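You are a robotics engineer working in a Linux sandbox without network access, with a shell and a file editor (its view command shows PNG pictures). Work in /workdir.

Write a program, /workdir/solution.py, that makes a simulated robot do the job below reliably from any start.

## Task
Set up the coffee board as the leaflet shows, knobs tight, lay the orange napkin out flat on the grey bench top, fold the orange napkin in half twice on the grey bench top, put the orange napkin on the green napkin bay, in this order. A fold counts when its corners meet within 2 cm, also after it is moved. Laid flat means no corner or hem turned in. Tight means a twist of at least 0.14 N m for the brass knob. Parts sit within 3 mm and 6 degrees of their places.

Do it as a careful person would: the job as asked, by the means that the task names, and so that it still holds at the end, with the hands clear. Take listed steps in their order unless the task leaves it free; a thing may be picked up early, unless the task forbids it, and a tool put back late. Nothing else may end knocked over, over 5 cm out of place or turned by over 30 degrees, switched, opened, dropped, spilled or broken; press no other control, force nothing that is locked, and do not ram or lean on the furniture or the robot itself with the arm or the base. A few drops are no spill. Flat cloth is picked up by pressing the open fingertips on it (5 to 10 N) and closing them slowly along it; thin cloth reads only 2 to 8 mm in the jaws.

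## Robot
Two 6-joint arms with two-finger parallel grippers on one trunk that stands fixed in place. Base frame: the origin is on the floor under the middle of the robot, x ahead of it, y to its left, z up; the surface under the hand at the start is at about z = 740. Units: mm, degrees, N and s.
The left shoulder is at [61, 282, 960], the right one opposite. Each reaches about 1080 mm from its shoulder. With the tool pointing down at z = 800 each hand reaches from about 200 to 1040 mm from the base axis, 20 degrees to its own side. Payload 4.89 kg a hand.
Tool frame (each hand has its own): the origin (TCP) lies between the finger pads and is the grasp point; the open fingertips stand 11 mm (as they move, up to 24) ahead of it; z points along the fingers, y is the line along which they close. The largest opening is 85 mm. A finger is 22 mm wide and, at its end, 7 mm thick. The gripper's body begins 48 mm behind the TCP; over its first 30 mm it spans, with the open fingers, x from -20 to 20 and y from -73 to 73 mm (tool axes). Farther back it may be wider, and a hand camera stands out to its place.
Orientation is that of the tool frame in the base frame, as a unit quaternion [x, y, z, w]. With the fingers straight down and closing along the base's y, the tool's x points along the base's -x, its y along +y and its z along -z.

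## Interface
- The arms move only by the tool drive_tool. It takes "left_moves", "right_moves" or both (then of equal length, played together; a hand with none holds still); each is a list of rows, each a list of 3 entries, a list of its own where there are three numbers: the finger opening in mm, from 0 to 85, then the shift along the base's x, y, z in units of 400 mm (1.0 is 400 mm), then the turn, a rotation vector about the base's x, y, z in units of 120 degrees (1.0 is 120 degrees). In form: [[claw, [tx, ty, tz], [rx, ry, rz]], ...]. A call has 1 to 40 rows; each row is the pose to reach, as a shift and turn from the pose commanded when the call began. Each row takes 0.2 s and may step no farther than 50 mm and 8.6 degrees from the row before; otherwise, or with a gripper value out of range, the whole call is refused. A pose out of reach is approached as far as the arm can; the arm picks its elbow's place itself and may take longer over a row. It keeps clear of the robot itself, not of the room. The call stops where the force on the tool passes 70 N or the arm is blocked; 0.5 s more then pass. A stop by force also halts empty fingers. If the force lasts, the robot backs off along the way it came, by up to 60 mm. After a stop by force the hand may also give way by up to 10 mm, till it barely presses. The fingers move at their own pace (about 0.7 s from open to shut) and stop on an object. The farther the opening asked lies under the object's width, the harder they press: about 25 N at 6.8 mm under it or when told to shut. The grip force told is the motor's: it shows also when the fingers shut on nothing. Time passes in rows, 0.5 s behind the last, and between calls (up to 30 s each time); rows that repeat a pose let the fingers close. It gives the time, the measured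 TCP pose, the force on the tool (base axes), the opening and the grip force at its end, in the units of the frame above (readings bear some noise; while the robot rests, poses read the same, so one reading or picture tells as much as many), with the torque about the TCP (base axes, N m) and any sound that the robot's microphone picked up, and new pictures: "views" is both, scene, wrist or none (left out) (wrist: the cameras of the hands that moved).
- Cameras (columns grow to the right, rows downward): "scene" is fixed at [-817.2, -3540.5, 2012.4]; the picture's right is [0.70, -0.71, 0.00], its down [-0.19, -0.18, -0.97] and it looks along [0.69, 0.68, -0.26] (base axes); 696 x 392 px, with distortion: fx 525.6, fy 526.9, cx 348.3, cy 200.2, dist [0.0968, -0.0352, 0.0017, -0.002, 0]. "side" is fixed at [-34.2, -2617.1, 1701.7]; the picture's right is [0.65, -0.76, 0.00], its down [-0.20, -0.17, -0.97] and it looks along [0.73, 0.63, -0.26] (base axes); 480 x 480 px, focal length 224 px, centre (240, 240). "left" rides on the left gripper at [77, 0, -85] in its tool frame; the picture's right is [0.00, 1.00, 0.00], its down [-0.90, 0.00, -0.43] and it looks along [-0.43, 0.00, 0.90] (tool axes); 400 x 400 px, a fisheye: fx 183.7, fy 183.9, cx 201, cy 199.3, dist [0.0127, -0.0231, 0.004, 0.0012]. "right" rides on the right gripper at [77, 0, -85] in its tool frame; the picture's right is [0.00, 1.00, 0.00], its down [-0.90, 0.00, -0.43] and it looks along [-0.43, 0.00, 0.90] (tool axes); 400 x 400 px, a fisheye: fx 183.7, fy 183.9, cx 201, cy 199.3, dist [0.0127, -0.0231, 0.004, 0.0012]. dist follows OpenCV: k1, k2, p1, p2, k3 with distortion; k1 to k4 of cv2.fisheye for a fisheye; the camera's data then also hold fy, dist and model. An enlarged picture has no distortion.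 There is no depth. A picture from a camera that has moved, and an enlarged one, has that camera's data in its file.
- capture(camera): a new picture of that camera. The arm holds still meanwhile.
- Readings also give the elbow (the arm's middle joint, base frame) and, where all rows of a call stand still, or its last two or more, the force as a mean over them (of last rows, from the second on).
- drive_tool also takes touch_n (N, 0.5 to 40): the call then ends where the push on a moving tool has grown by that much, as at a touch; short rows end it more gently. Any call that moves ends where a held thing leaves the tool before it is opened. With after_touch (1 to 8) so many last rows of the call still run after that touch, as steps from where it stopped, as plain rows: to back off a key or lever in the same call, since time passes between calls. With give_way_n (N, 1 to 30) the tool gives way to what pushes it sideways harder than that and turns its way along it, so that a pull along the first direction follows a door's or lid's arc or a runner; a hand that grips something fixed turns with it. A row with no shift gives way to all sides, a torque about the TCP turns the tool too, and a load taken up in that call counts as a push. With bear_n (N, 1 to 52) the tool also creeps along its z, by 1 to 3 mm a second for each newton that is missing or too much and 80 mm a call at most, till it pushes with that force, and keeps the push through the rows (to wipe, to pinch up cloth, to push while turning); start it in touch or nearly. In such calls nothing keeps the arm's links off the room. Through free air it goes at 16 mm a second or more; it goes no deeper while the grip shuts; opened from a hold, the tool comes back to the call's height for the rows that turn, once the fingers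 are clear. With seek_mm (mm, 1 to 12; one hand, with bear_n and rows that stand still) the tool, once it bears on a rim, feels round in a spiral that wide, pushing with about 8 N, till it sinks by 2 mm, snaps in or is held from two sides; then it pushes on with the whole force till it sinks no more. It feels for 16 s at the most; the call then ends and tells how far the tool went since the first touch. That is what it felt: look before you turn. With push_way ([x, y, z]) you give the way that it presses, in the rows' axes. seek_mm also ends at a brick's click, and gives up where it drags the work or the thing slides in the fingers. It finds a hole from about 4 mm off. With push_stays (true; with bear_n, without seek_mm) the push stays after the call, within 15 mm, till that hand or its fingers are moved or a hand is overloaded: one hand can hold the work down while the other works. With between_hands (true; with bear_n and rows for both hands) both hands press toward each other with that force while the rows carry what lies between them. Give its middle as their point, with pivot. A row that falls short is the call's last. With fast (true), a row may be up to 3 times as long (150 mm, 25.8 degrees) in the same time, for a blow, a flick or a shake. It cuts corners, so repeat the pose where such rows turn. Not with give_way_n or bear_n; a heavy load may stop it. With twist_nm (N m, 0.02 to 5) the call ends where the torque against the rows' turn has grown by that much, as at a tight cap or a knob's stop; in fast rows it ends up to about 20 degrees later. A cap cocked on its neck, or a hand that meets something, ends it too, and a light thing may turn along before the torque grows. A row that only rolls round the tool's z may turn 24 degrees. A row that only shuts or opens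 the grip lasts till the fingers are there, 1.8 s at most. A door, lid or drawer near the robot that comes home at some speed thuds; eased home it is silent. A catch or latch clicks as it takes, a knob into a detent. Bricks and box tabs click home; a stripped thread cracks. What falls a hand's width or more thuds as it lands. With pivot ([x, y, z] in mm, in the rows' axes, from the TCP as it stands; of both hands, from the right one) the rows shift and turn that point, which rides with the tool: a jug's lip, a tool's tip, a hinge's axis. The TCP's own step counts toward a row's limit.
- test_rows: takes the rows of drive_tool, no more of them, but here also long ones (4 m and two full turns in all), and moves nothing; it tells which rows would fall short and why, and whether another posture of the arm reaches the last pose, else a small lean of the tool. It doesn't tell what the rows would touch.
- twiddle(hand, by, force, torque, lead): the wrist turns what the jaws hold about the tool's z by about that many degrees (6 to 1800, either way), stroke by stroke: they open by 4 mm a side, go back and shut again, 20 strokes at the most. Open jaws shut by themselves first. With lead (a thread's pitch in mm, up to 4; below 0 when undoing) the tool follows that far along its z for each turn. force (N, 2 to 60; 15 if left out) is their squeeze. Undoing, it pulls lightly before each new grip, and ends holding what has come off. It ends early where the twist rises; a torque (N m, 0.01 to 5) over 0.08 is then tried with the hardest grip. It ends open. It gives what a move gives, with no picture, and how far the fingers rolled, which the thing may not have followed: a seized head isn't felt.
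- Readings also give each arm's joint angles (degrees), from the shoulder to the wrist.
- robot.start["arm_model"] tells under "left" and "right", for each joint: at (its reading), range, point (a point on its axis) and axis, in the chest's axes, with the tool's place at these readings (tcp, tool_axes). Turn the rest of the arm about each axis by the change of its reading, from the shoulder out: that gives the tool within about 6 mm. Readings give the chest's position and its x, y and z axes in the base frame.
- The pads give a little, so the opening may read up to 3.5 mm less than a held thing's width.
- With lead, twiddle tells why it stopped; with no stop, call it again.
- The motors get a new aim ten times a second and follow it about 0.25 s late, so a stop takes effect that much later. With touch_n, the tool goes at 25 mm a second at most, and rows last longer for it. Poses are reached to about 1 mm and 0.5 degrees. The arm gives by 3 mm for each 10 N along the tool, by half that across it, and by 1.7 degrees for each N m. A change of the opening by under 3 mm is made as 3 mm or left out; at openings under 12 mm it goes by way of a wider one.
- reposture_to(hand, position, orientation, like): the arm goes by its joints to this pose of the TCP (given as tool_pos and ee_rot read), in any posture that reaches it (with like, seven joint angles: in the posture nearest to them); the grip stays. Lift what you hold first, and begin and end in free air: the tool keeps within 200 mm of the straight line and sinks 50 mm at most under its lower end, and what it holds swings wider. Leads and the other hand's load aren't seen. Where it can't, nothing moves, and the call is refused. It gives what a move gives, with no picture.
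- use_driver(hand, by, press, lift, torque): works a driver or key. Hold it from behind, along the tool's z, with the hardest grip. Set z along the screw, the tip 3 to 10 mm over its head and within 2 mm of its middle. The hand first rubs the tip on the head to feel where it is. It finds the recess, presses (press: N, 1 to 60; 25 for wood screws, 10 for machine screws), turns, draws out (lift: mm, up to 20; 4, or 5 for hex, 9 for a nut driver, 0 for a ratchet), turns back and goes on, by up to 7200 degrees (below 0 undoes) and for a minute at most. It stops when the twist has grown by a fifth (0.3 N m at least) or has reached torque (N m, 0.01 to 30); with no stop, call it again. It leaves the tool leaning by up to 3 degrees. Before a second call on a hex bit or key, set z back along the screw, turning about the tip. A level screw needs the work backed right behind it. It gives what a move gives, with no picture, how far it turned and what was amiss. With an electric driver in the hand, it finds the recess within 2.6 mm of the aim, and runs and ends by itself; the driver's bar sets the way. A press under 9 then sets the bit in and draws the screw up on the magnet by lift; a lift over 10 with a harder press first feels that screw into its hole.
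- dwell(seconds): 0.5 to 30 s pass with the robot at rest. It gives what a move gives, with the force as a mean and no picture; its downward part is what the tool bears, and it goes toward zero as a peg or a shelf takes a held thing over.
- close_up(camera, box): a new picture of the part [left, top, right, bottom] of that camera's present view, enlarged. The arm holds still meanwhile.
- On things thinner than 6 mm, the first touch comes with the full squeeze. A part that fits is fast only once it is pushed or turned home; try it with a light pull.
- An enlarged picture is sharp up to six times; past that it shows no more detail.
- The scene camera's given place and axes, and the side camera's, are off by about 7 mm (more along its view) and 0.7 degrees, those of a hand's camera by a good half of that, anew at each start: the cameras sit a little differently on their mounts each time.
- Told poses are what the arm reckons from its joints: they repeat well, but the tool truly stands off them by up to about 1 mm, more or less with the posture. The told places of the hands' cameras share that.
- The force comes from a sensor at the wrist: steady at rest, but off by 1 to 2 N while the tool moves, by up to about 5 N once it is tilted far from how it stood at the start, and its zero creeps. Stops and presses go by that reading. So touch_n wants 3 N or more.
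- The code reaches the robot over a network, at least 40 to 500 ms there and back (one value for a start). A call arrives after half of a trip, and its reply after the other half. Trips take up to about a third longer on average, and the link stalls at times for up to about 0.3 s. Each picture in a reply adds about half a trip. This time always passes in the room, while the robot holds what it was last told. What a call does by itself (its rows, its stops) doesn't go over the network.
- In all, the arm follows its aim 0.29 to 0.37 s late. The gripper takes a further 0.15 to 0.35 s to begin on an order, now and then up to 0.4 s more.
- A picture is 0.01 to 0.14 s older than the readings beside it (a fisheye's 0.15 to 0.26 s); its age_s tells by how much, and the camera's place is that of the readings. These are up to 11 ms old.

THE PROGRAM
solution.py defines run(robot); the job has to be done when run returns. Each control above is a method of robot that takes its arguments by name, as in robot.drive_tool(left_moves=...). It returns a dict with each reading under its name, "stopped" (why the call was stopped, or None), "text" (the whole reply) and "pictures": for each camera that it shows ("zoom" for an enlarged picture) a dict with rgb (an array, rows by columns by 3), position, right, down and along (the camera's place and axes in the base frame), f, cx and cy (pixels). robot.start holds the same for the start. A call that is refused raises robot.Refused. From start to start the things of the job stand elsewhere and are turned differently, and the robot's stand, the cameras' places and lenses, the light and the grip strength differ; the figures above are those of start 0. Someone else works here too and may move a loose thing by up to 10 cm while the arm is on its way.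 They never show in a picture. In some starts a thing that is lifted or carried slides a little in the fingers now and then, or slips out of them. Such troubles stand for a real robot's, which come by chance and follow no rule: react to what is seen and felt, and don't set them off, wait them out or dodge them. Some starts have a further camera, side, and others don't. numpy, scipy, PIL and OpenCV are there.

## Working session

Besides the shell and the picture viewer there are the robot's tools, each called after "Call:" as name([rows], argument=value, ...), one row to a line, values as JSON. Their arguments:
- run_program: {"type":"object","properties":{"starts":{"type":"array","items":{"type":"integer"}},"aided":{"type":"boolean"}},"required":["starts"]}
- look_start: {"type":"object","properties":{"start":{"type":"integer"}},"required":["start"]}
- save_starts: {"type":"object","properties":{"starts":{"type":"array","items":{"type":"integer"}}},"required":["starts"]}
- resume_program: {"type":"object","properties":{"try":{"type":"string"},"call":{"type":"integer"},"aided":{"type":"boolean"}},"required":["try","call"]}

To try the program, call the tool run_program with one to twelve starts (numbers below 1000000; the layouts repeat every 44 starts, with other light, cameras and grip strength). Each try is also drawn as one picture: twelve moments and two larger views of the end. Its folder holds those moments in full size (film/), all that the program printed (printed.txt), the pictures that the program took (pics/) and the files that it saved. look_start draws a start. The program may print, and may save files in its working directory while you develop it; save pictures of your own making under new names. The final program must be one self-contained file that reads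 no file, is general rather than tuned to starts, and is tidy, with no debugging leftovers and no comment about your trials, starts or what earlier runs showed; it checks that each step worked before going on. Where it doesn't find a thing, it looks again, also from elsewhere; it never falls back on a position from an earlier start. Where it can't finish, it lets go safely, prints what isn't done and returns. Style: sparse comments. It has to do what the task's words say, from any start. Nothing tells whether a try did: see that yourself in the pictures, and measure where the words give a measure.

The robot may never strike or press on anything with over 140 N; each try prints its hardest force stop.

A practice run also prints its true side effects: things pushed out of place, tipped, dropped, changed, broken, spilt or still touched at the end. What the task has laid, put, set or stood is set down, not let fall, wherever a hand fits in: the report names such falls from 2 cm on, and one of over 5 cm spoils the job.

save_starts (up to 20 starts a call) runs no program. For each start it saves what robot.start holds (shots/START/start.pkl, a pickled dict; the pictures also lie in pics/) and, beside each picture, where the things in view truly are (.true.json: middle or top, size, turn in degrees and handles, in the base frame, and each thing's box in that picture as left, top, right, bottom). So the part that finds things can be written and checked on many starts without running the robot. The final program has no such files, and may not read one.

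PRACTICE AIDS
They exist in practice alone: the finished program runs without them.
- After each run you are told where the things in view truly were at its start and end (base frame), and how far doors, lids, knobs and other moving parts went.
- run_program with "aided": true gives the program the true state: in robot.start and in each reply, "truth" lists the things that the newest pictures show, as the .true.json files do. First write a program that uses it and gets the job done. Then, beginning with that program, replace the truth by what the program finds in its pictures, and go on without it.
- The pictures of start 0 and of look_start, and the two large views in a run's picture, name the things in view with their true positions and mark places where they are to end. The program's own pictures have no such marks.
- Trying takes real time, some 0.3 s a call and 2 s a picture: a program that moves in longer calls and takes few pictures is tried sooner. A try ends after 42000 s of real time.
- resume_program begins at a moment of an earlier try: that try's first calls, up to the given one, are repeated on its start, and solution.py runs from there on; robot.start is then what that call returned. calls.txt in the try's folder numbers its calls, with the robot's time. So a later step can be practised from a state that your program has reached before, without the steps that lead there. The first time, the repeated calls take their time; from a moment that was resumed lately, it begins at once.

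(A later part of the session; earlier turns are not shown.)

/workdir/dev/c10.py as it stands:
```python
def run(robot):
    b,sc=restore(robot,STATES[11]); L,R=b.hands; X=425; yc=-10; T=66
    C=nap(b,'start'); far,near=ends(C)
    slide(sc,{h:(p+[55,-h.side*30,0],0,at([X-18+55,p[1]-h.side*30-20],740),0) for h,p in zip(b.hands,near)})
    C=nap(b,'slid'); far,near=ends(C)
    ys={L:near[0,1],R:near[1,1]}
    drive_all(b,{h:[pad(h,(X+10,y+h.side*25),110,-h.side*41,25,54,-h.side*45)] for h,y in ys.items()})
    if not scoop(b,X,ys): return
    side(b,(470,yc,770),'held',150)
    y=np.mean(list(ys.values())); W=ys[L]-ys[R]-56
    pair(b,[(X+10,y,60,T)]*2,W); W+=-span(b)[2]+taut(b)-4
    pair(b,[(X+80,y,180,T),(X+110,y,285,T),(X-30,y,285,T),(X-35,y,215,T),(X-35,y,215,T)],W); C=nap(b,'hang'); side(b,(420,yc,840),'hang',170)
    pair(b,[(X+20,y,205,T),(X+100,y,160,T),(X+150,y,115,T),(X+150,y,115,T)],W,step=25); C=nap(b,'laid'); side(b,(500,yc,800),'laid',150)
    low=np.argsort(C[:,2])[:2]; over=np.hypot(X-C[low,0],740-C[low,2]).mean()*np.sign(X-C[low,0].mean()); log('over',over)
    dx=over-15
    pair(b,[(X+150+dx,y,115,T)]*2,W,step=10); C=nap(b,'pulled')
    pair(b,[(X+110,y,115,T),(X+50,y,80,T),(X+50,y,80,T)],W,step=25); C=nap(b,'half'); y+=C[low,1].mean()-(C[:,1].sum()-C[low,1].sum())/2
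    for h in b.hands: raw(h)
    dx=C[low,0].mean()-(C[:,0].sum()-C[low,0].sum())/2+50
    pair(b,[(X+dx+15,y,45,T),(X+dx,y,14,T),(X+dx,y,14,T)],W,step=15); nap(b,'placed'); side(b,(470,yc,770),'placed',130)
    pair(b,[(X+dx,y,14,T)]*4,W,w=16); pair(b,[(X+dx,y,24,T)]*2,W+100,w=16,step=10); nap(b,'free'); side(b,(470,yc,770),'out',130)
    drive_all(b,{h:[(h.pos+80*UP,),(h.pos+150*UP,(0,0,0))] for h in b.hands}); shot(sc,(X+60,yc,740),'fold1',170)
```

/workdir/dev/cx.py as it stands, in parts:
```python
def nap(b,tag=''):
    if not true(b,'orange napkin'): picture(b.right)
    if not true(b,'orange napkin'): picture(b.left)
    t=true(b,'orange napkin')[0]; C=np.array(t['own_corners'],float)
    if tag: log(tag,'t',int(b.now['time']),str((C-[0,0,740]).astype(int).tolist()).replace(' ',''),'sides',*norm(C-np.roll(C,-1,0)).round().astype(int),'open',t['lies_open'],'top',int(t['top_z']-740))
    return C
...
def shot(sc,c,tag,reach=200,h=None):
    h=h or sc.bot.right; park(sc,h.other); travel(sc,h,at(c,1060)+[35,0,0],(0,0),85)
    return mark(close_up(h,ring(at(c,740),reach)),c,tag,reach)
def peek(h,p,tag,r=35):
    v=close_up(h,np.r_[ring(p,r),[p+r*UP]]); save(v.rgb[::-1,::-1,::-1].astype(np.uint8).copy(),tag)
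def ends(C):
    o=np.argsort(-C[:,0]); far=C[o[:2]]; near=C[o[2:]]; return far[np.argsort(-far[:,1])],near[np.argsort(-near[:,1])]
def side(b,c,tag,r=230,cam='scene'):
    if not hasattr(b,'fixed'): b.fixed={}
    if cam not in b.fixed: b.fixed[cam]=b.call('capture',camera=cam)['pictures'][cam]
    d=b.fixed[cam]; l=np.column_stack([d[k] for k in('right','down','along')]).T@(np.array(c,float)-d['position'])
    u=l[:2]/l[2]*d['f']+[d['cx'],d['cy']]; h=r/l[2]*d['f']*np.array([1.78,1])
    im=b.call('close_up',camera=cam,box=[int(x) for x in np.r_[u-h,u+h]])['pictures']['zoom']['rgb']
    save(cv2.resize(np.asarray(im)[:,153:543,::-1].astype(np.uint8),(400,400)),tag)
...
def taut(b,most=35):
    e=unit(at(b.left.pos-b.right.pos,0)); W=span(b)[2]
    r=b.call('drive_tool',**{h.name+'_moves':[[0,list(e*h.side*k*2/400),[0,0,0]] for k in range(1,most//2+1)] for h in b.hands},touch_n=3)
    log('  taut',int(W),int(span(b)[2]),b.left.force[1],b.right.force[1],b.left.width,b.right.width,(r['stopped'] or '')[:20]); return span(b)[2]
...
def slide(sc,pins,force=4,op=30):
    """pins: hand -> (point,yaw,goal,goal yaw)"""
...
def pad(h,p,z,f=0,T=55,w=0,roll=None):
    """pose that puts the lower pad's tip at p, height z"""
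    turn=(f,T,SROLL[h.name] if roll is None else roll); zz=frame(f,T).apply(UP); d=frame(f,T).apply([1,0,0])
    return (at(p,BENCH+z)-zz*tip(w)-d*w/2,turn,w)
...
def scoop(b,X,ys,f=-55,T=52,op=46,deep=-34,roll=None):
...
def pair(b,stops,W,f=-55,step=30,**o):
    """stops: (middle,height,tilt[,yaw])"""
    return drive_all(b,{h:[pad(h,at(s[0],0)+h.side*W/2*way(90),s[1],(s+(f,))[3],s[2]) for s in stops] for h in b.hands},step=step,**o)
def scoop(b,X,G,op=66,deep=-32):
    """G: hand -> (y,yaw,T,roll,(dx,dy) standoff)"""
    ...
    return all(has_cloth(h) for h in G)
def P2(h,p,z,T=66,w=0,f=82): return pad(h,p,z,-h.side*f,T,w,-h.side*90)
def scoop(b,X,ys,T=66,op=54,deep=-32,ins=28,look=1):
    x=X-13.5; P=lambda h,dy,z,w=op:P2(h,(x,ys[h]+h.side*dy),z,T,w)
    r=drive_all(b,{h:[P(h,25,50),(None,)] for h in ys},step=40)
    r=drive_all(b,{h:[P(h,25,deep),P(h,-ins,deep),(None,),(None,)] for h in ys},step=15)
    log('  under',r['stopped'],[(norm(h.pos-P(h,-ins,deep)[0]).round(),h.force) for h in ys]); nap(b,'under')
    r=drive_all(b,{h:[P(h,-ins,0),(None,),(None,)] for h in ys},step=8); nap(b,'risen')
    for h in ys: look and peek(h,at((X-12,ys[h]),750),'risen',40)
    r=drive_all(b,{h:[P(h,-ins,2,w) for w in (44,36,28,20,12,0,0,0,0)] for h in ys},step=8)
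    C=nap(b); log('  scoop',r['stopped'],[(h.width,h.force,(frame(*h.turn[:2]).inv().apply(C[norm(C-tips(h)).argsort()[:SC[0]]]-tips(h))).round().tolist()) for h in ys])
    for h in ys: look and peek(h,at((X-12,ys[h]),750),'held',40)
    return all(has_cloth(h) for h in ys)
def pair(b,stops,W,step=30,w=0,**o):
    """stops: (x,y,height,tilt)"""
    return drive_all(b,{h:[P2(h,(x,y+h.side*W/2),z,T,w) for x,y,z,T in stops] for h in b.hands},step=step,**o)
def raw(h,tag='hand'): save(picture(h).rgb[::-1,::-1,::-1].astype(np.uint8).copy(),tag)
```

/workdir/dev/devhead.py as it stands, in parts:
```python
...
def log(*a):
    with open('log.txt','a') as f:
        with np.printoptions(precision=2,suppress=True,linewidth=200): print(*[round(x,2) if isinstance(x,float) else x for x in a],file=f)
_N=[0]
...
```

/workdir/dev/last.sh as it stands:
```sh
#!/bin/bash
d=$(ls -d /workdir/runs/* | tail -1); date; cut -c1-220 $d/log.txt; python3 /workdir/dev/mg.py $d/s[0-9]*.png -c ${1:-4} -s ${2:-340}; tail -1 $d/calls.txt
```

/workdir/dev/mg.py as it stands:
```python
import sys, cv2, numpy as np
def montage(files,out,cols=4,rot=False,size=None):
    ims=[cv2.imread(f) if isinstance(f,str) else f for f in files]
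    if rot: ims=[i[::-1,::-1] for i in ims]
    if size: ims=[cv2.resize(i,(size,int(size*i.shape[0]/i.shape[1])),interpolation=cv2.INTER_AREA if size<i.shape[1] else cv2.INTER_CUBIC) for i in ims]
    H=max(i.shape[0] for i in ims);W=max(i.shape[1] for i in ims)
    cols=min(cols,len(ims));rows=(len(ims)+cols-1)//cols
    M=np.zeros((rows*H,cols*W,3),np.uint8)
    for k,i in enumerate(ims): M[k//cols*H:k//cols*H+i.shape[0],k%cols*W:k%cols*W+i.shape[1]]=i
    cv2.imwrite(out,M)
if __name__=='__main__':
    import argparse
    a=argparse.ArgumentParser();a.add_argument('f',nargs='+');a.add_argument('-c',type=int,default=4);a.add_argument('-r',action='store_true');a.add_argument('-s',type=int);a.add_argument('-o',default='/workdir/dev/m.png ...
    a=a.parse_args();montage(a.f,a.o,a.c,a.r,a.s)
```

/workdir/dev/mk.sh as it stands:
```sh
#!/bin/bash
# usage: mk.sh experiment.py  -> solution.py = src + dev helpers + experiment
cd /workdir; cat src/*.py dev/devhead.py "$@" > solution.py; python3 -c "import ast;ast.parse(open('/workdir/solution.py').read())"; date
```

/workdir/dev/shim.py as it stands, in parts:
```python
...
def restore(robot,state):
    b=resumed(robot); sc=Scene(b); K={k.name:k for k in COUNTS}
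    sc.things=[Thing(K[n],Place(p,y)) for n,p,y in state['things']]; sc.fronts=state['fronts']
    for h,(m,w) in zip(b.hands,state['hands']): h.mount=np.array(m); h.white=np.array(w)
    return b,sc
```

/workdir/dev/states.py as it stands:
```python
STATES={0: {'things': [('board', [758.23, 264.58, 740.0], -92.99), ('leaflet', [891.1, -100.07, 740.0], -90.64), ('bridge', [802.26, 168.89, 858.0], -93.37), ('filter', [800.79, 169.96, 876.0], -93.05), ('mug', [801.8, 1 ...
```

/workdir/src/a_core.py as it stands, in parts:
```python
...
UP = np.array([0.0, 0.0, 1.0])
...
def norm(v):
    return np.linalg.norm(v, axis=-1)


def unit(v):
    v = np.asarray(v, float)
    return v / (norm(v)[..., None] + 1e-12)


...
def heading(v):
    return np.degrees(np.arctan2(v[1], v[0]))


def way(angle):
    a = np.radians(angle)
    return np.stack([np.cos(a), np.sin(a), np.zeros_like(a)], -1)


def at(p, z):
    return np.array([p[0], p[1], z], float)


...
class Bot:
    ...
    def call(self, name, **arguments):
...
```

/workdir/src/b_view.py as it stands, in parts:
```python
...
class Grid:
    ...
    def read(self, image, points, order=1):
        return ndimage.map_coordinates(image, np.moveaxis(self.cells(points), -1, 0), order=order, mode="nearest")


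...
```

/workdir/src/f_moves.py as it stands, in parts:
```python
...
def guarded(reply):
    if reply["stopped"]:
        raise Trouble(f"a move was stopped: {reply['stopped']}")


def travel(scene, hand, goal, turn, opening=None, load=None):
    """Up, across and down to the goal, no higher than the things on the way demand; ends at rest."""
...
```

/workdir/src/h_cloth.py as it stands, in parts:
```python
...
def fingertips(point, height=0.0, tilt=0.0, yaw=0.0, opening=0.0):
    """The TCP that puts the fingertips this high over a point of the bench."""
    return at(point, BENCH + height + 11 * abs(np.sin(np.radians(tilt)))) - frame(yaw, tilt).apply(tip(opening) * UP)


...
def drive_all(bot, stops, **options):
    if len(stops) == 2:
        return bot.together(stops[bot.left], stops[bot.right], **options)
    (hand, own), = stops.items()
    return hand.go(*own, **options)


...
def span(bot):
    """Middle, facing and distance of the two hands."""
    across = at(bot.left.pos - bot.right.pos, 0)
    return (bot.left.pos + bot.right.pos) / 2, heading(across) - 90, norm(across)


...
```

```bash
cd /workdir && dev/last.sh 4 340
```

```text
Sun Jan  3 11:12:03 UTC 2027
start t 1150 [[463,139,1],[708,107,19],[699,-143,12],[469,-119,1]] sides 248 250 232 258 open 0.89 top 21
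  slide [array([1. , 0.1, 4. ]), array([0.9, 1.6, 3. ])] None
slid t 1166 [[408,122,1],[653,84,24],[643,-164,12],[403,-136,-20]] sides 249 248 244 259 open 0.88 top 24
  under None [(np.float64(1.0), array([-4.6,  1.5,  1.2])), (np.float64(1.0), array([-3. , -1.3, -0.6]))]
under t 1177 [[408,102,-4],[653,84,24],[643,-164,12],[408,-111,-18]] sides 247 248 243 213 open 0.88 top 24
risen t 1181 [[410,94,9],[653,84,24],[643,-164,12],[407,-107,-14]] sides 244 248 244 202 open 0.87 top 34
  scoop None [(1.6, array([-0.6, -5.7, 11.6]), [[9.0, -0.0, 0.0]]), (1.6, array([2.9, 4.7, 4.8]), [[1.0, 10.0, 6.0]])]
  taut 249 262 -1.7 3.6 1.6 1.6 stopped in row 6 (ri
hang t 1198 [[392,100,203],[417,90,-23],[394,-163,-1],[381,-105,212]] sides 228 255 221 205 open 0.16 top 223
laid t 1202 [[578,100,102],[438,105,1],[436,-148,1],[567,-105,112]] sides 173 253 177 206 open 0.59 top 123
over -12.04
pulled t 1204 [[551,100,103],[438,105,1],[436,-148,1],[539,-106,113]] sides 152 253 158 207 open 0.51 top 124
half t 1207 [[478,99,67],[438,105,1],[435,-148,1],[466,-105,78]] sides 77 253 93 205 open 0.46 top 89
placed t 1211 [[443,81,4],[441,102,1],[430,-153,1],[432,-125,14]] sides 21 255 31 207 open 0.45 top 28
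free t 1216 [[439,78,2],[438,102,1],[429,-152,1],[433,-126,2]] sides 24 254 26 204 open 0.46 top 26
fold1 t 1231 [[439,78,2],[438,102,1],[429,-152,1],[433,-126,2]] sides 24 254 26 204 open 0.46 top 26
382 1231.5 s close_up
```

View /workdir/dev/m.png

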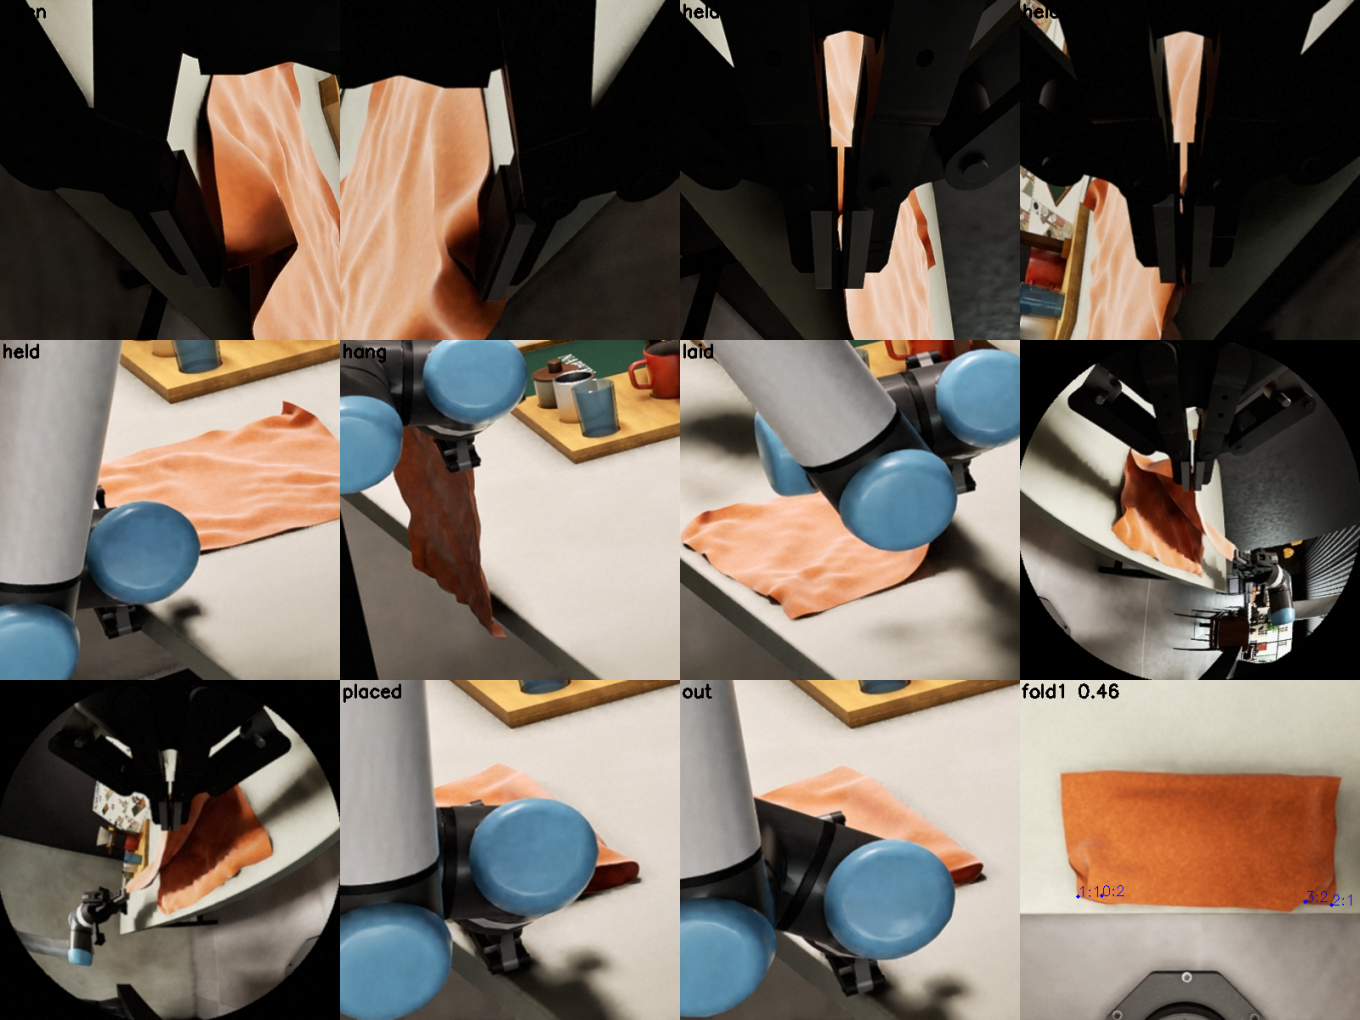

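```bash
cd /workdir && sed -n '346,360p' runs/045_start11/calls.txt
cat > dev/c11.py <<'E'
def run(robot):
    b,sc=restore(robot,STATES[11]); L,R=b.hands; X=425; T=66
    for h in b.hands: h.turn=np.array([0.,0,0])
    C=nap(b,'slid'); far,near=ends(C)
    ys={L:near[0,1],R:near[1,1]}
    drive_all(b,{h:[pad(h,(X+10,y+h.side*25),110,-h.side*41,25,54,-h.side*45)] for h,y in ys.items()})
    P=lambda h,dy,z,w=70:P2(h,(X-13.5,ys[h]+h.side*dy),z,T,w)
    drive_all(b,{h:[P(h,25,50),(None,)] for h in ys},step=40)
    for dy,z in ((25,10),(25,-32),(8,-32),(-4,-32),(-16,-32),(-28,-32)):
        drive_all(b,{h:[P(h,dy,z),(None,),(None,)] for h in ys},step=15); nap(b,f'{dy} {z}')
        for h in ys: peek(h,at((X-12,ys[h]),735),f'{dy}',45)
E
dev/mk.sh dev/shim.py dev/states.py dev/cx.py dev/c11.py
```

```text
346 1150.8 s capture
347 1151.7 s capture
348 1155.1 s drive_tool
349 1159.7 s drive_tool
350 1161.5 s drive_tool
351 1165.0 s drive_tool
352 1166.9 s drive_tool
353 1170.3 s drive_tool
354 1174.0 s drive_tool
355 1177.7 s drive_tool
356 1181.1 s drive_tool
357 1181.6 s close_up
358 1182.4 s close_up
359 1186.0 s drive_tool
360 1186.6 s close_up
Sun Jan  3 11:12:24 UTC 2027
```

Call:
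resume_program(try="045_start11", call=352, aided=true)

```text
start 11: the program ran to its end; ended at 1198 s after 22 calls; force stops 0; side effects: cof napkin is still touched; picture: runs/046_start11/film.png
truly, at the start (base frame, mm): coffee board middle [710.0, 403.0, 753.0], turned -92.0 degrees; stand bridge middle [789.0, -297.0, 745.0], turned -67.0 degrees; coffee dripper middle [494.0, 313.0, 771.0], turned 4.0 degrees; stand post middle [875.0, -75.0, 811.0], turned -75.0 degrees; stand post middle [889.0, -129.0, 811.0], turned -75.0 degrees; mesh filter middle [532.0, 417.0, 762.0], turned -110.0 degrees; enamel mug middle [517.0, 558.0, 770.0], turned 144.0 degrees; sugar pot middle [578.0, 654.0, 760.0], turned 146.0 degrees; milk pot middle [482.0, 159.0, 767.0], turned -42.0 degrees; small water glass middle [560.0, 229.0, 771.0], turned -94.0 degrees; sugar pot lid middle [557.0, 745.0, 752.0], turned 114.0 degrees; brass knob middle [766.0, 54.0, 748.0], turned 0.0 degrees; brass knob middle [632.0, -79.0, 748.0], turned -6.0 degrees; orange napkin middle [561.0, -20.0, 757.0], its own corners [[672.0, 48.0, 741.0], [658.0, -9.0, 741.0], [432.0, -57.0, 741.0], [542.0, -39.0, 767.0]], 27% lying open; grey bench top top [780.0, 200.0, 740.0], turned -90.0 degrees; green napkin bay top [714.0, 500.0, 748.0], turned -92.0 degrees
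truly, at the end (base frame, mm): coffee board middle [707.0, 403.0, 753.0], turned -93.0 degrees; stand bridge middle [751.0, 308.0, 863.0], turned 88.0 degrees; coffee dripper middle [751.0, 309.0, 887.0], turned 76.0 degrees; stand post middle [753.0, 366.0, 813.0], turned -3.0 degrees; stand post middle [749.0, 252.0, 813.0], turned -94.0 degrees; mesh filter middle [752.0, 309.0, 898.0], turned -52.0 degrees; enamel mug middle [740.0, 309.0, 778.0], turned -93.0 degrees; sugar pot middle [648.0, 375.0, 768.0], turned 145.0 degrees; milk pot middle [645.0, 310.0, 775.0], turned -14.0 degrees; small water glass middle [642.0, 248.0, 779.0], turned -36.0 degrees; sugar pot lid middle [648.0, 375.0, 793.0], turned 36.0 degrees; brass knob middle [753.0, 366.0, 876.0], turned -11.0 degrees; brass knob middle [749.0, 252.0, 876.0], turned 34.0 degrees; orange napkin middle [532.0, -19.0, 742.0], its own corners [[408.0, 109.0, 742.0], [653.0, 84.0, 764.0], [643.0, -164.0, 752.0], [408.0, -122.0, 725.0]], 88% lying open; grey bench top top [780.0, 200.0, 740.0], turned -90.0 degrees; green napkin bay top [712.0, 501.0, 748.0], turned -93.0 degrees
```

```bash
cd /workdir && dev/last.sh 4 340
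```

```text
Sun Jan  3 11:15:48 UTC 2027
slid t 1166 [[408,122,1],[653,84,24],[643,-164,12],[403,-136,-20]] sides 249 248 244 259 open 0.88 top 24
25 10 t 1177 [[408,122,1],[653,84,24],[643,-164,12],[403,-136,-20]] sides 249 248 244 259 open 0.88 top 24
25 -32 t 1181 [[408,122,1],[653,84,24],[643,-164,12],[403,-136,-20]] sides 249 248 244 259 open 0.88 top 24
8 -32 t 1185 [[408,122,1],[653,84,24],[643,-164,12],[403,-136,-20]] sides 249 248 244 259 open 0.88 top 24
-4 -32 t 1188 [[408,122,1],[653,84,24],[643,-164,12],[403,-136,-20]] sides 249 248 244 259 open 0.88 top 24
-16 -32 t 1192 [[408,121,1],[653,84,24],[643,-164,12],[405,-131,-18]] sides 249 248 242 253 open 0.88 top 24
-28 -32 t 1195 [[408,109,2],[653,84,24],[643,-164,12],[408,-122,-15]] sides 247 248 240 232 open 0.88 top 24
374 1197.1 s close_up
```

View /workdir/dev/m.png

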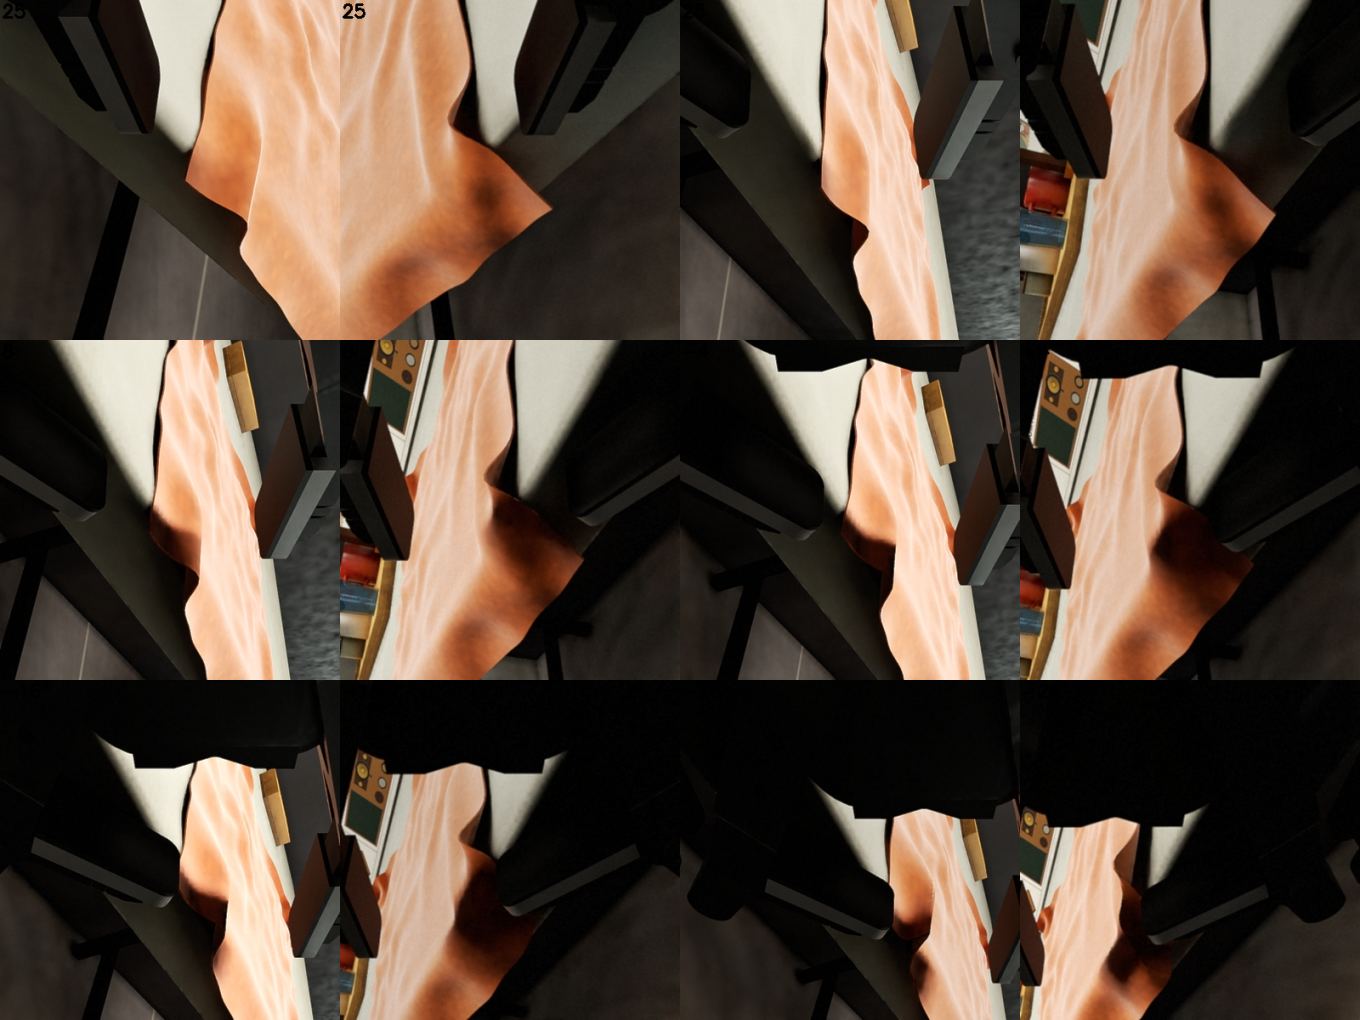

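```bash
cd /workdir
sed -i 's/def P2(h,p,z,T=66,w=0,f=82)/def P2(h,p,z,T=62,w=0,f=76)/; s/def scoop(b,X,ys,T=66,op=54,deep=-32,ins=28,look=1)/def scoop(b,X,ys,T=62,op=56,deep=-32,ins=26,look=1)/; s/x=X-13.5; P=lambda/x=X-14; P=lambda/' dev/cx.py
python3 - <<'E'
s=open('/workdir/dev/c10.py').read()
s=s.replace("T=66","T=62").replace("""    C=nap(b,'start'); far,near=ends(C)
    slide(sc,{h:(p+[55,-h.side*30,0],0,at([X-18+55,p[1]-h.side*30-20],740),0) for h,p in zip(b.hands,near)})
""","").replace("-56","-52").replace("(X+150,y,115,T),(X+150,y,115,T)]","(X+130,y,115,T),(X+130,y,115,T)]").replace("[(X+150+dx,y,115,T)]","[(X+130+max(dx,0),y,115,T)]")
s=s.replace("side(b,(470,yc,770),'held',150)","pass").replace("; side(b,(420,yc,840),'hang',170)","").replace("; side(b,(470,yc,770),'placed',130)","; [raw(h) for h in b.hands]").replace("; side(b,(470,yc,770),'out',130)","")
open('/workdir/dev/c10.py','w').write(s)
E
dev/mk.sh dev/shim.py dev/states.py dev/cx.py dev/c10.py
```

```text
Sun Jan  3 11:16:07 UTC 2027
```

Call:
resume_program(try="045_start11", call=352, aided=true)

```text
start 11: the program ran to its end; ended at 1230 s after 30 calls; force stops 0; side effects: none; picture: runs/047_start11/film.png
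truly, at the start (base frame, mm): coffee board middle [710.0, 403.0, 753.0], turned -92.0 degrees; stand bridge middle [789.0, -297.0, 745.0], turned -67.0 degrees; coffee dripper middle [494.0, 313.0, 771.0], turned 4.0 degrees; stand post middle [875.0, -75.0, 811.0], turned -75.0 degrees; stand post middle [889.0, -129.0, 811.0], turned -75.0 degrees; mesh filter middle [532.0, 417.0, 762.0], turned -110.0 degrees; enamel mug middle [517.0, 558.0, 770.0], turned 144.0 degrees; sugar pot middle [578.0, 654.0, 760.0], turned 146.0 degrees; milk pot middle [482.0, 159.0, 767.0], turned -42.0 degrees; small water glass middle [560.0, 229.0, 771.0], turned -94.0 degrees; sugar pot lid middle [557.0, 745.0, 752.0], turned 114.0 degrees; brass knob middle [766.0, 54.0, 748.0], turned 0.0 degrees; brass knob middle [632.0, -79.0, 748.0], turned -6.0 degrees; orange napkin middle [561.0, -20.0, 757.0], its own corners [[672.0, 48.0, 741.0], [658.0, -9.0, 741.0], [432.0, -57.0, 741.0], [542.0, -39.0, 767.0]], 27% lying open; grey bench top top [780.0, 200.0, 740.0], turned -90.0 degrees; green napkin bay top [714.0, 500.0, 748.0], turned -92.0 degrees
truly, at the end (base frame, mm): coffee board middle [707.0, 403.0, 753.0], turned -93.0 degrees; stand bridge middle [751.0, 308.0, 863.0], turned 88.0 degrees; coffee dripper middle [751.0, 309.0, 887.0], turned 76.0 degrees; stand post middle [753.0, 366.0, 813.0], turned -3.0 degrees; stand post middle [749.0, 252.0, 813.0], turned -94.0 degrees; mesh filter middle [752.0, 309.0, 898.0], turned -52.0 degrees; enamel mug middle [740.0, 309.0, 778.0], turned -93.0 degrees; sugar pot middle [648.0, 375.0, 768.0], turned 145.0 degrees; milk pot middle [645.0, 310.0, 775.0], turned -14.0 degrees; small water glass middle [642.0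, 248.0, 779.0], turned -36.0 degrees; sugar pot lid middle [648.0, 375.0, 793.0], turned 36.0 degrees; brass knob middle [753.0, 366.0, 876.0], turned -11.0 degrees; brass knob middle [749.0, 252.0, 876.0], turned 34.0 degrees; orange napkin middle [455.0, -50.0, 741.0], its own corners [[395.0, 84.0, 743.0], [407.0, 81.0, 731.0], [416.0, -177.0, 707.0], [402.0, -171.0, 737.0]], 43% lying open; grey bench top top [780.0, 200.0, 740.0], turned -90.0 degrees; green napkin bay top [712.0, 501.0, 748.0], turned -93.0 degrees
```

```bash
cd /workdir && dev/last.sh 4 340
```

```text
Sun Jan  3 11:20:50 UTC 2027
slid t 1166 [[408,122,1],[653,84,24],[643,-164,12],[403,-136,-20]] sides 249 248 244 259 open 0.88 top 24
  under None [(np.float64(1.0), array([-4.6,  1.6,  1.1])), (np.float64(1.0), array([-2.2, -1.4, -0.4]))]
under t 1179 [[408,122,1],[653,84,24],[643,-164,12],[407,-106,-17]] sides 249 248 245 229 open 0.89 top 24
risen t 1181 [[409,120,13],[653,84,24],[643,-164,12],[407,-104,-7]] sides 247 248 244 225 open 0.89 top 24
  scoop None [(1.6, array([ 0.4, -1.7,  2.4]), [[-0.0, 6.0, -30.0]]), (2.0, array([1.6, 3.8, 4.8]), [[1.0, 8.0, 3.0]])]
  taut 249 265 -2.1 3.3 1.6 2.0 stopped in row 7 (ri
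hang t 1197 [[390,130,229],[411,88,-16],[396,-165,0],[384,-112,213]] sides 249 254 220 243 open 0.16 top 229
laid t 1200 [[554,129,128],[403,91,-11],[417,-163,-11],[549,-112,113]] sides 209 254 188 242 open 0.61 top 128
over 19.1
pulled t 1203 [[558,129,130],[405,92,-11],[416,-162,-11],[552,-112,113]] sides 211 254 191 242 open 0.61 top 130
half t 1206 [[474,129,95],[404,92,-10],[418,-162,-11],[468,-112,78]] sides 132 254 114 242 open 0.48 top 95
placed t 1210 [[414,85,27],[419,80,-12],[413,-178,-32],[409,-155,12]] sides 40 259 50 241 open 0.43 top 29
free t 1216 [[395,84,3],[407,81,-9],[416,-177,-33],[402,-171,-3]] sides 17 259 34 255 open 0.43 top 19
fold1 t 1229 [[395,84,3],[407,81,-9],[416,-177,-33],[402,-171,-3]] sides 17 259 34 255 open 0.43 top 19
382 1229.7 s close_up
```

View /workdir/dev/m.png

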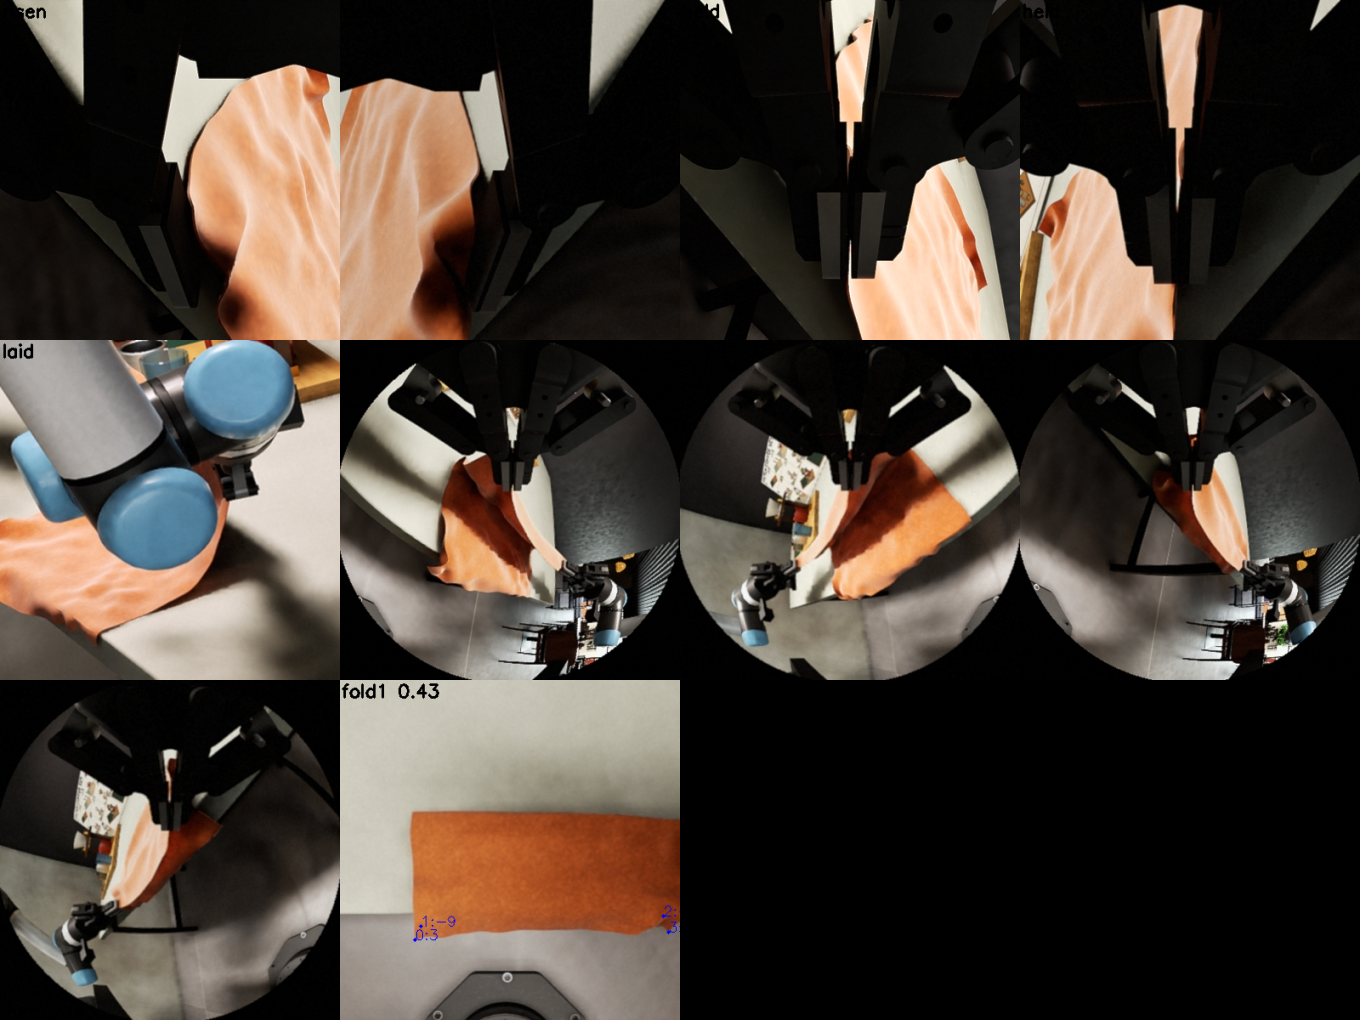

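```bash
cd /workdir
cat > dev/c11.py <<'E'
def run(robot):
    b,sc=restore(robot,STATES[11]); L,R=b.hands; X=425; T=62
    C=nap(b,'slid'); far,near=ends(C)
    ys={L:near[0,1],R:near[1,1]}
    drive_all(b,{h:[pad(h,(X+10,y+h.side*25),110,-h.side*41,25,54,-h.side*45)] for h,y in ys.items()})
    P=lambda h,dy,z,dx=14:P2(h,(X-dx,ys[h]+h.side*dy),z,T,70)
    drive_all(b,{h:[P(h,25,50,19),(None,)] for h in ys},step=40)
    for dy,z,dx in ((25,-42,19),(25,-42,16),(25,-42,14),(0,-42,14),(-26,-42,14),(-26,-20,14)):
        drive_all(b,{h:[P(h,dy,z,dx),(None,),(None,),(None,)] for h in ys},step=15); nap(b,f'{dy} {z} {dx}'); log([(h.force,h.width) for h in ys])
        for h in ys: peek(h,at((X-12,ys[h]+h.side*dy),725),f'{dy} {dx}',45)
E
dev/mk.sh dev/shim.py dev/states.py dev/cx.py dev/c11.py
```

```text
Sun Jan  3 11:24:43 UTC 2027
```

Call:
resume_program(try="045_start11", call=352, aided=true)

```text
start 11: the program ran to its end; ended at 1199 s after 22 calls; force stops 0; side effects: cof napkin is still touched; picture: runs/048_start11/film.png
truly, at the start (base frame, mm): coffee board middle [710.0, 403.0, 753.0], turned -92.0 degrees; stand bridge middle [789.0, -297.0, 745.0], turned -67.0 degrees; coffee dripper middle [494.0, 313.0, 771.0], turned 4.0 degrees; stand post middle [875.0, -75.0, 811.0], turned -75.0 degrees; stand post middle [889.0, -129.0, 811.0], turned -75.0 degrees; mesh filter middle [532.0, 417.0, 762.0], turned -110.0 degrees; enamel mug middle [517.0, 558.0, 770.0], turned 144.0 degrees; sugar pot middle [578.0, 654.0, 760.0], turned 146.0 degrees; milk pot middle [482.0, 159.0, 767.0], turned -42.0 degrees; small water glass middle [560.0, 229.0, 771.0], turned -94.0 degrees; sugar pot lid middle [557.0, 745.0, 752.0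], turned 114.0 degrees; brass knob middle [766.0, 54.0, 748.0], turned 0.0 degrees; brass knob middle [632.0, -79.0, 748.0], turned -6.0 degrees; orange napkin middle [561.0, -20.0, 757.0], its own corners [[672.0, 48.0, 741.0], [658.0, -9.0, 741.0], [432.0, -57.0, 741.0], [542.0, -39.0, 767.0]], 27% lying open; grey bench top top [780.0, 200.0, 740.0], turned -90.0 degrees; green napkin bay top [714.0, 500.0, 748.0], turned -92.0 degrees
truly, at the end (base frame, mm): coffee board middle [707.0, 403.0, 753.0], turned -93.0 degrees; stand bridge middle [751.0, 308.0, 863.0], turned 88.0 degrees; coffee dripper middle [751.0, 309.0, 887.0], turned 76.0 degrees; stand post middle [753.0, 366.0, 813.0], turned -3.0 degrees; stand post middle [749.0, 252.0, 813.0], turned -94.0 degrees; mesh filter middle [752.0, 309.0, 898.0], turned -52.0 degrees; enamel mug middle [740.0, 309.0, 778.0], turned -93.0 degrees; sugar pot middle [648.0, 375.0, 768.0], turned 145.0 degrees; milk pot middle [645.0, 310.0, 775.0], turned -14.0 degrees; small water glass middle [642.0, 248.0, 779.0], turned -36.0 degrees; sugar pot lid middle [648.0, 375.0, 793.0], turned 36.0 degrees; brass knob middle [753.0, 366.0, 876.0], turned -11.0 degrees; brass knob middle [749.0, 252.0, 876.0], turned 34.0 degrees; orange napkin middle [532.0, -19.0, 742.0], its own corners [[408.0, 122.0, 741.0], [653.0, 84.0, 764.0], [643.0, -164.0, 752.0], [403.0, -136.0, 734.0]], 89% lying open; grey bench top top [780.0, 200.0, 740.0], turned -90.0 degrees; green napkin bay top [712.0, 501.0, 748.0], turned -93.0 degrees
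```

```bash
cd /workdir && dev/last.sh 6 230
```

```text
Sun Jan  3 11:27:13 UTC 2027
slid t 1166 [[408,122,1],[653,84,24],[643,-164,12],[403,-136,-20]] sides 249 248 244 259 open 0.88 top 24
25 -42 19 t 1178 [[408,122,1],[653,84,24],[643,-164,12],[403,-136,-20]] sides 249 248 244 259 open 0.88 top 24
[(array([-0.8,  0.2, -0.6]), 70.5), (array([ 1.3,  1.5, -2.1]), 70.5)]
25 -42 16 t 1181 [[408,122,1],[653,84,24],[643,-164,12],[403,-136,-20]] sides 249 248 244 259 open 0.88 top 24
[(array([-0.6,  0.1, -0.5]), 70.5), (array([ 1.5,  1.2, -1.9]), 70.5)]
25 -42 14 t 1185 [[408,122,1],[653,84,24],[643,-164,12],[403,-136,-20]] sides 249 248 244 259 open 0.88 top 24
[(array([-0.6,  0.2, -0.7]), 70.5), (array([ 1.7,  0.9, -2.5]), 70.5)]
0 -42 14 t 1189 [[408,122,1],[653,84,24],[643,-164,12],[403,-136,-20]] sides 249 248 244 259 open 0.88 top 24
[(array([-0.7,  0.1, -1.1]), 70.5), (array([ 0.5,  1.2, -2.2]), 70.5)]
-26 -42 14 t 1193 [[408,122,1],[653,84,24],[643,-164,12],[403,-136,-20]] sides 249 248 244 259 open 0.88 top 24
[(array([-0.5,  0.2, -0.7]), 70.5), (array([ 0.8,  0.4, -2. ]), 70.5)]
-26 -20 14 t 1196 [[408,122,1],[653,84,24],[643,-164,12],[403,-136,-6]] sides 249 248 242 258 open 0.89 top 24
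[(array([-6. , -2.5, -2.4]), 70.5), (array([-1.2,  2.8, -4.4]), 70.5)]
374 1198.0 s close_up
```

View /workdir/dev/m.png

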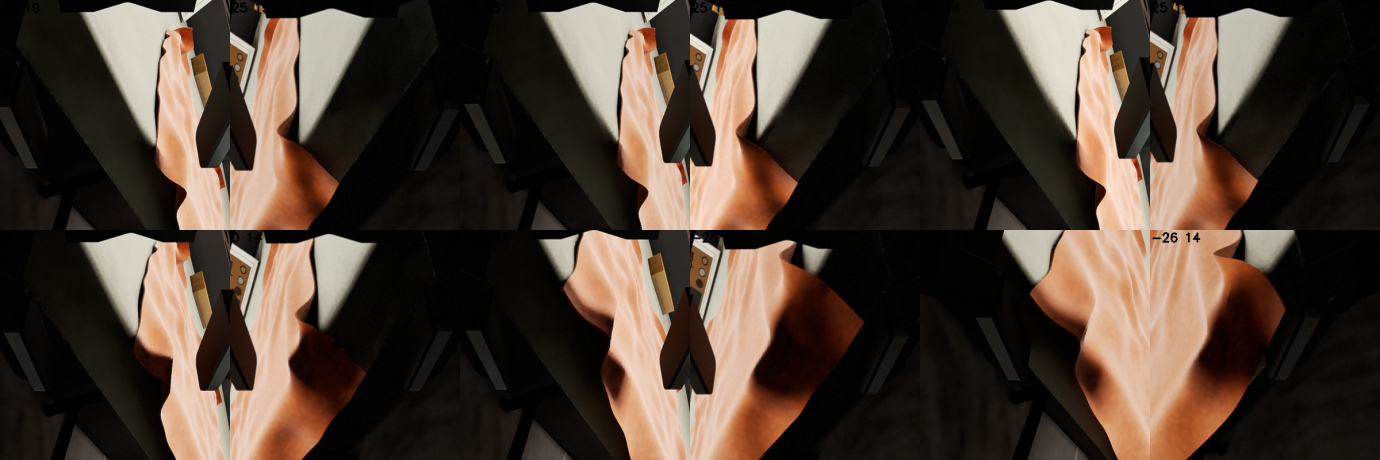

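```bash
cd /workdir
sed -i 's/def scoop(b,X,ys,T=62,op=56,deep=-32,ins=26,look=1)/def scoop(b,X,ys,T=62,op=72,deep=-44,ins=26,look=0)/; s/x=X-14; P=lambda/x=X-17; P=lambda/; s/for w in (44,36,28,20,12,0,0,0,0)/for w in (60,48,36,24,12,0,0,0,0)/' dev/cx.py
cat > dev/c10.py <<'E'
def drape(b,X,y,W,tag,T=62,n=1):
    L,R=b.hands
    pair(b,[(X+10,y,60,T)]*2,W); W+=-span(b)[2]+taut(b)-3
    pair(b,[(X+80,y,180,T),(X+110,y,285,T),(X-30,y,285,T),(X-35,y,215,T),(X-35,y,215,T)],W); C=nap(b,'hang')
    if n==2: side(b,(420,y,840),'hang',170)
    pair(b,[(X+20,y,205,T),(X+100,y,160,T),(X+172,y,115,T),(X+172,y,115,T)],W,step=25); C=nap(b,'laid'); side(b,(520,y,800),'laid',150)
    low=np.argsort(C[:,2])[:2]; high=np.argsort(C[:,2])[2:]; x=X+75
    gap=lambda C:C[low].mean(0)-C[high].mean(0)
    if n==2: gap=lambda C:(C[low].mean(0)-C[high].mean(0))
    y+=gap(C)[1]*.6
    pair(b,[(X+135,y,112,T),(x,y,75,T),(x,y,75,T)],W,step=25); C=nap(b,'half'); g=gap(C); y+=g[1]; x+=g[0]
    pair(b,[(x+22,y,45,T),(x+8,y,26,T),(x+8,y,26,T)],W,step=15); C=nap(b,'near'); g=gap(C); y+=g[1]; x+=g[0]+8
    for h in b.hands: raw(h)
    pair(b,[(x,y,14,T),(x,y,14,T)],W,step=8); nap(b,'placed')
    pair(b,[(x,y,14,T)]*4,W,w=16); pair(b,[(x,y,24,T)]*2,W+100,w=16,step=10); nap(b,'free')
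    drive_all(b,{h:[(h.pos+80*UP,),(h.pos+150*UP,(0,0,0))] for h in b.hands})
def ready(b,X,ys):
    drive_all(b,{h:[pad(h,(X+10,y+h.side*60),110,-h.side*41,25,54,-h.side*45)] for h,y in ys.items()})
def run(robot):
    b,sc=restore(robot,STATES[11]); L,R=b.hands; X=425
    C=nap(b,'slid'); far,near=ends(C)
    ys={L:near[0,1],R:near[1,1]}; ready(b,X,ys)
    if not scoop(b,X,ys): return
    drape(b,X,np.mean(list(ys.values())),ys[L]-ys[R]-52,'fold1')
    C=shot(sc,(X+80,-30,740),'fold1',170); log('CALL',_N[0])
    o=np.argsort(C[:,1]); r,l=C[o[:2]].mean(0),C[o[2:]].mean(0); e=unit(at(l-r,0)); n=np.cross(e,UP); m=at((l+r)/2+n*60,740); ln=norm(l-r)
    goal=np.array([X+ln/2+15,-20,740]); a=-heading(e)
    slide2(sc,m,heading(e)-90,goal,-90,160)
    C=shot(sc,goal,'turned',170)
E
cat >> dev/cx.py <<'E'
def slide2(sc,m,f,goal,g,W,force=4,op=30):
    b=sc.bot; pt=lambda h,s:m+(goal-m)*s+h.side*W/2*way(f+(g-f)*s+90); y0=f+0
    for h in (b.right,b.left): travel(sc,h,fingertips(pt(h,0),50),(f,0),op)
    guarded(drive_all(b,{h:[(fingertips(pt(h,0),3,0,0,op),),(None,)] for h in b.hands},step=25))
    n=int(max(max(norm(pt(h,1)-pt(h,0))/10 for h in b.hands),abs(g-f)/6))+1
    ss=[0]*3+list(np.arange(1,n+1)/n)+[1,1]
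    r=b.call('drive_tool',**{h.name+'_moves':[[op,list(at(pt(h,s)-pt(h,0),0)/400),[0,0,(g-f)*s/120]] for s in ss] for h in b.hands},bear_n=force)
    for h in b.hands: h.turn[0]+=g-f
    log('  slide',[h.force for h in b.hands],r['stopped'],[norm((h.pos-pt(h,1))[:2]).round() for h in b.hands])
    drive_all(b,{h:[(h.pos+15*UP,),(h.pos+60*UP,)] for h in b.hands},step=15)
E
dev/mk.sh dev/shim.py dev/states.py dev/cx.py dev/c10.py
```

```text
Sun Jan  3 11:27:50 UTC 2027
```

Call:
resume_program(try="045_start11", call=352, aided=true)

```text
start 11: the program ran to its end; ended at 1247 s after 32 calls; force stops 0; side effects: none; picture: runs/049_start11/film.png
truly, at the start (base frame, mm): coffee board middle [710.0, 403.0, 753.0], turned -92.0 degrees; stand bridge middle [789.0, -297.0, 745.0], turned -67.0 degrees; coffee dripper middle [494.0, 313.0, 771.0], turned 4.0 degrees; stand post middle [875.0, -75.0, 811.0], turned -75.0 degrees; stand post middle [889.0, -129.0, 811.0], turned -75.0 degrees; mesh filter middle [532.0, 417.0, 762.0], turned -110.0 degrees; enamel mug middle [517.0, 558.0, 770.0], turned 144.0 degrees; sugar pot middle [578.0, 654.0, 760.0], turned 146.0 degrees; milk pot middle [482.0, 159.0, 767.0], turned -42.0 degrees; small water glass middle [560.0, 229.0, 771.0], turned -94.0 degrees; sugar pot lid middle [557.0, 745.0, 752.0], turned 114.0 degrees; brass knob middle [766.0, 54.0, 748.0], turned 0.0 degrees; brass knob middle [632.0, -79.0, 748.0], turned -6.0 degrees; orange napkin middle [561.0, -20.0, 757.0], its own corners [[672.0, 48.0, 741.0], [658.0, -9.0, 741.0], [432.0, -57.0, 741.0], [542.0, -39.0, 767.0]], 27% lying open; grey bench top top [780.0, 200.0, 740.0], turned -90.0 degrees; green napkin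 bay top [714.0, 500.0, 748.0], turned -92.0 degrees
truly, at the end (base frame, mm): coffee board middle [707.0, 403.0, 753.0], turned -93.0 degrees; orange napkin middle [569.0, -23.0, 743.0], its own corners [[700.0, 49.0, 754.0], [698.0, 41.0, 741.0], [437.0, 42.0, 741.0], [439.0, 28.0, 745.0]], 49% lying open; grey bench top top [780.0, 200.0, 740.0], turned -90.0 degrees; green napkin bay top [712.0, 501.0, 748.0], turned -93.0 degrees; post holder middle [882.0, -102.0, 752.0], turned -75.0 degrees; leaflet middle [979.0, 233.0, 873.0], turned -86.0 degrees
```

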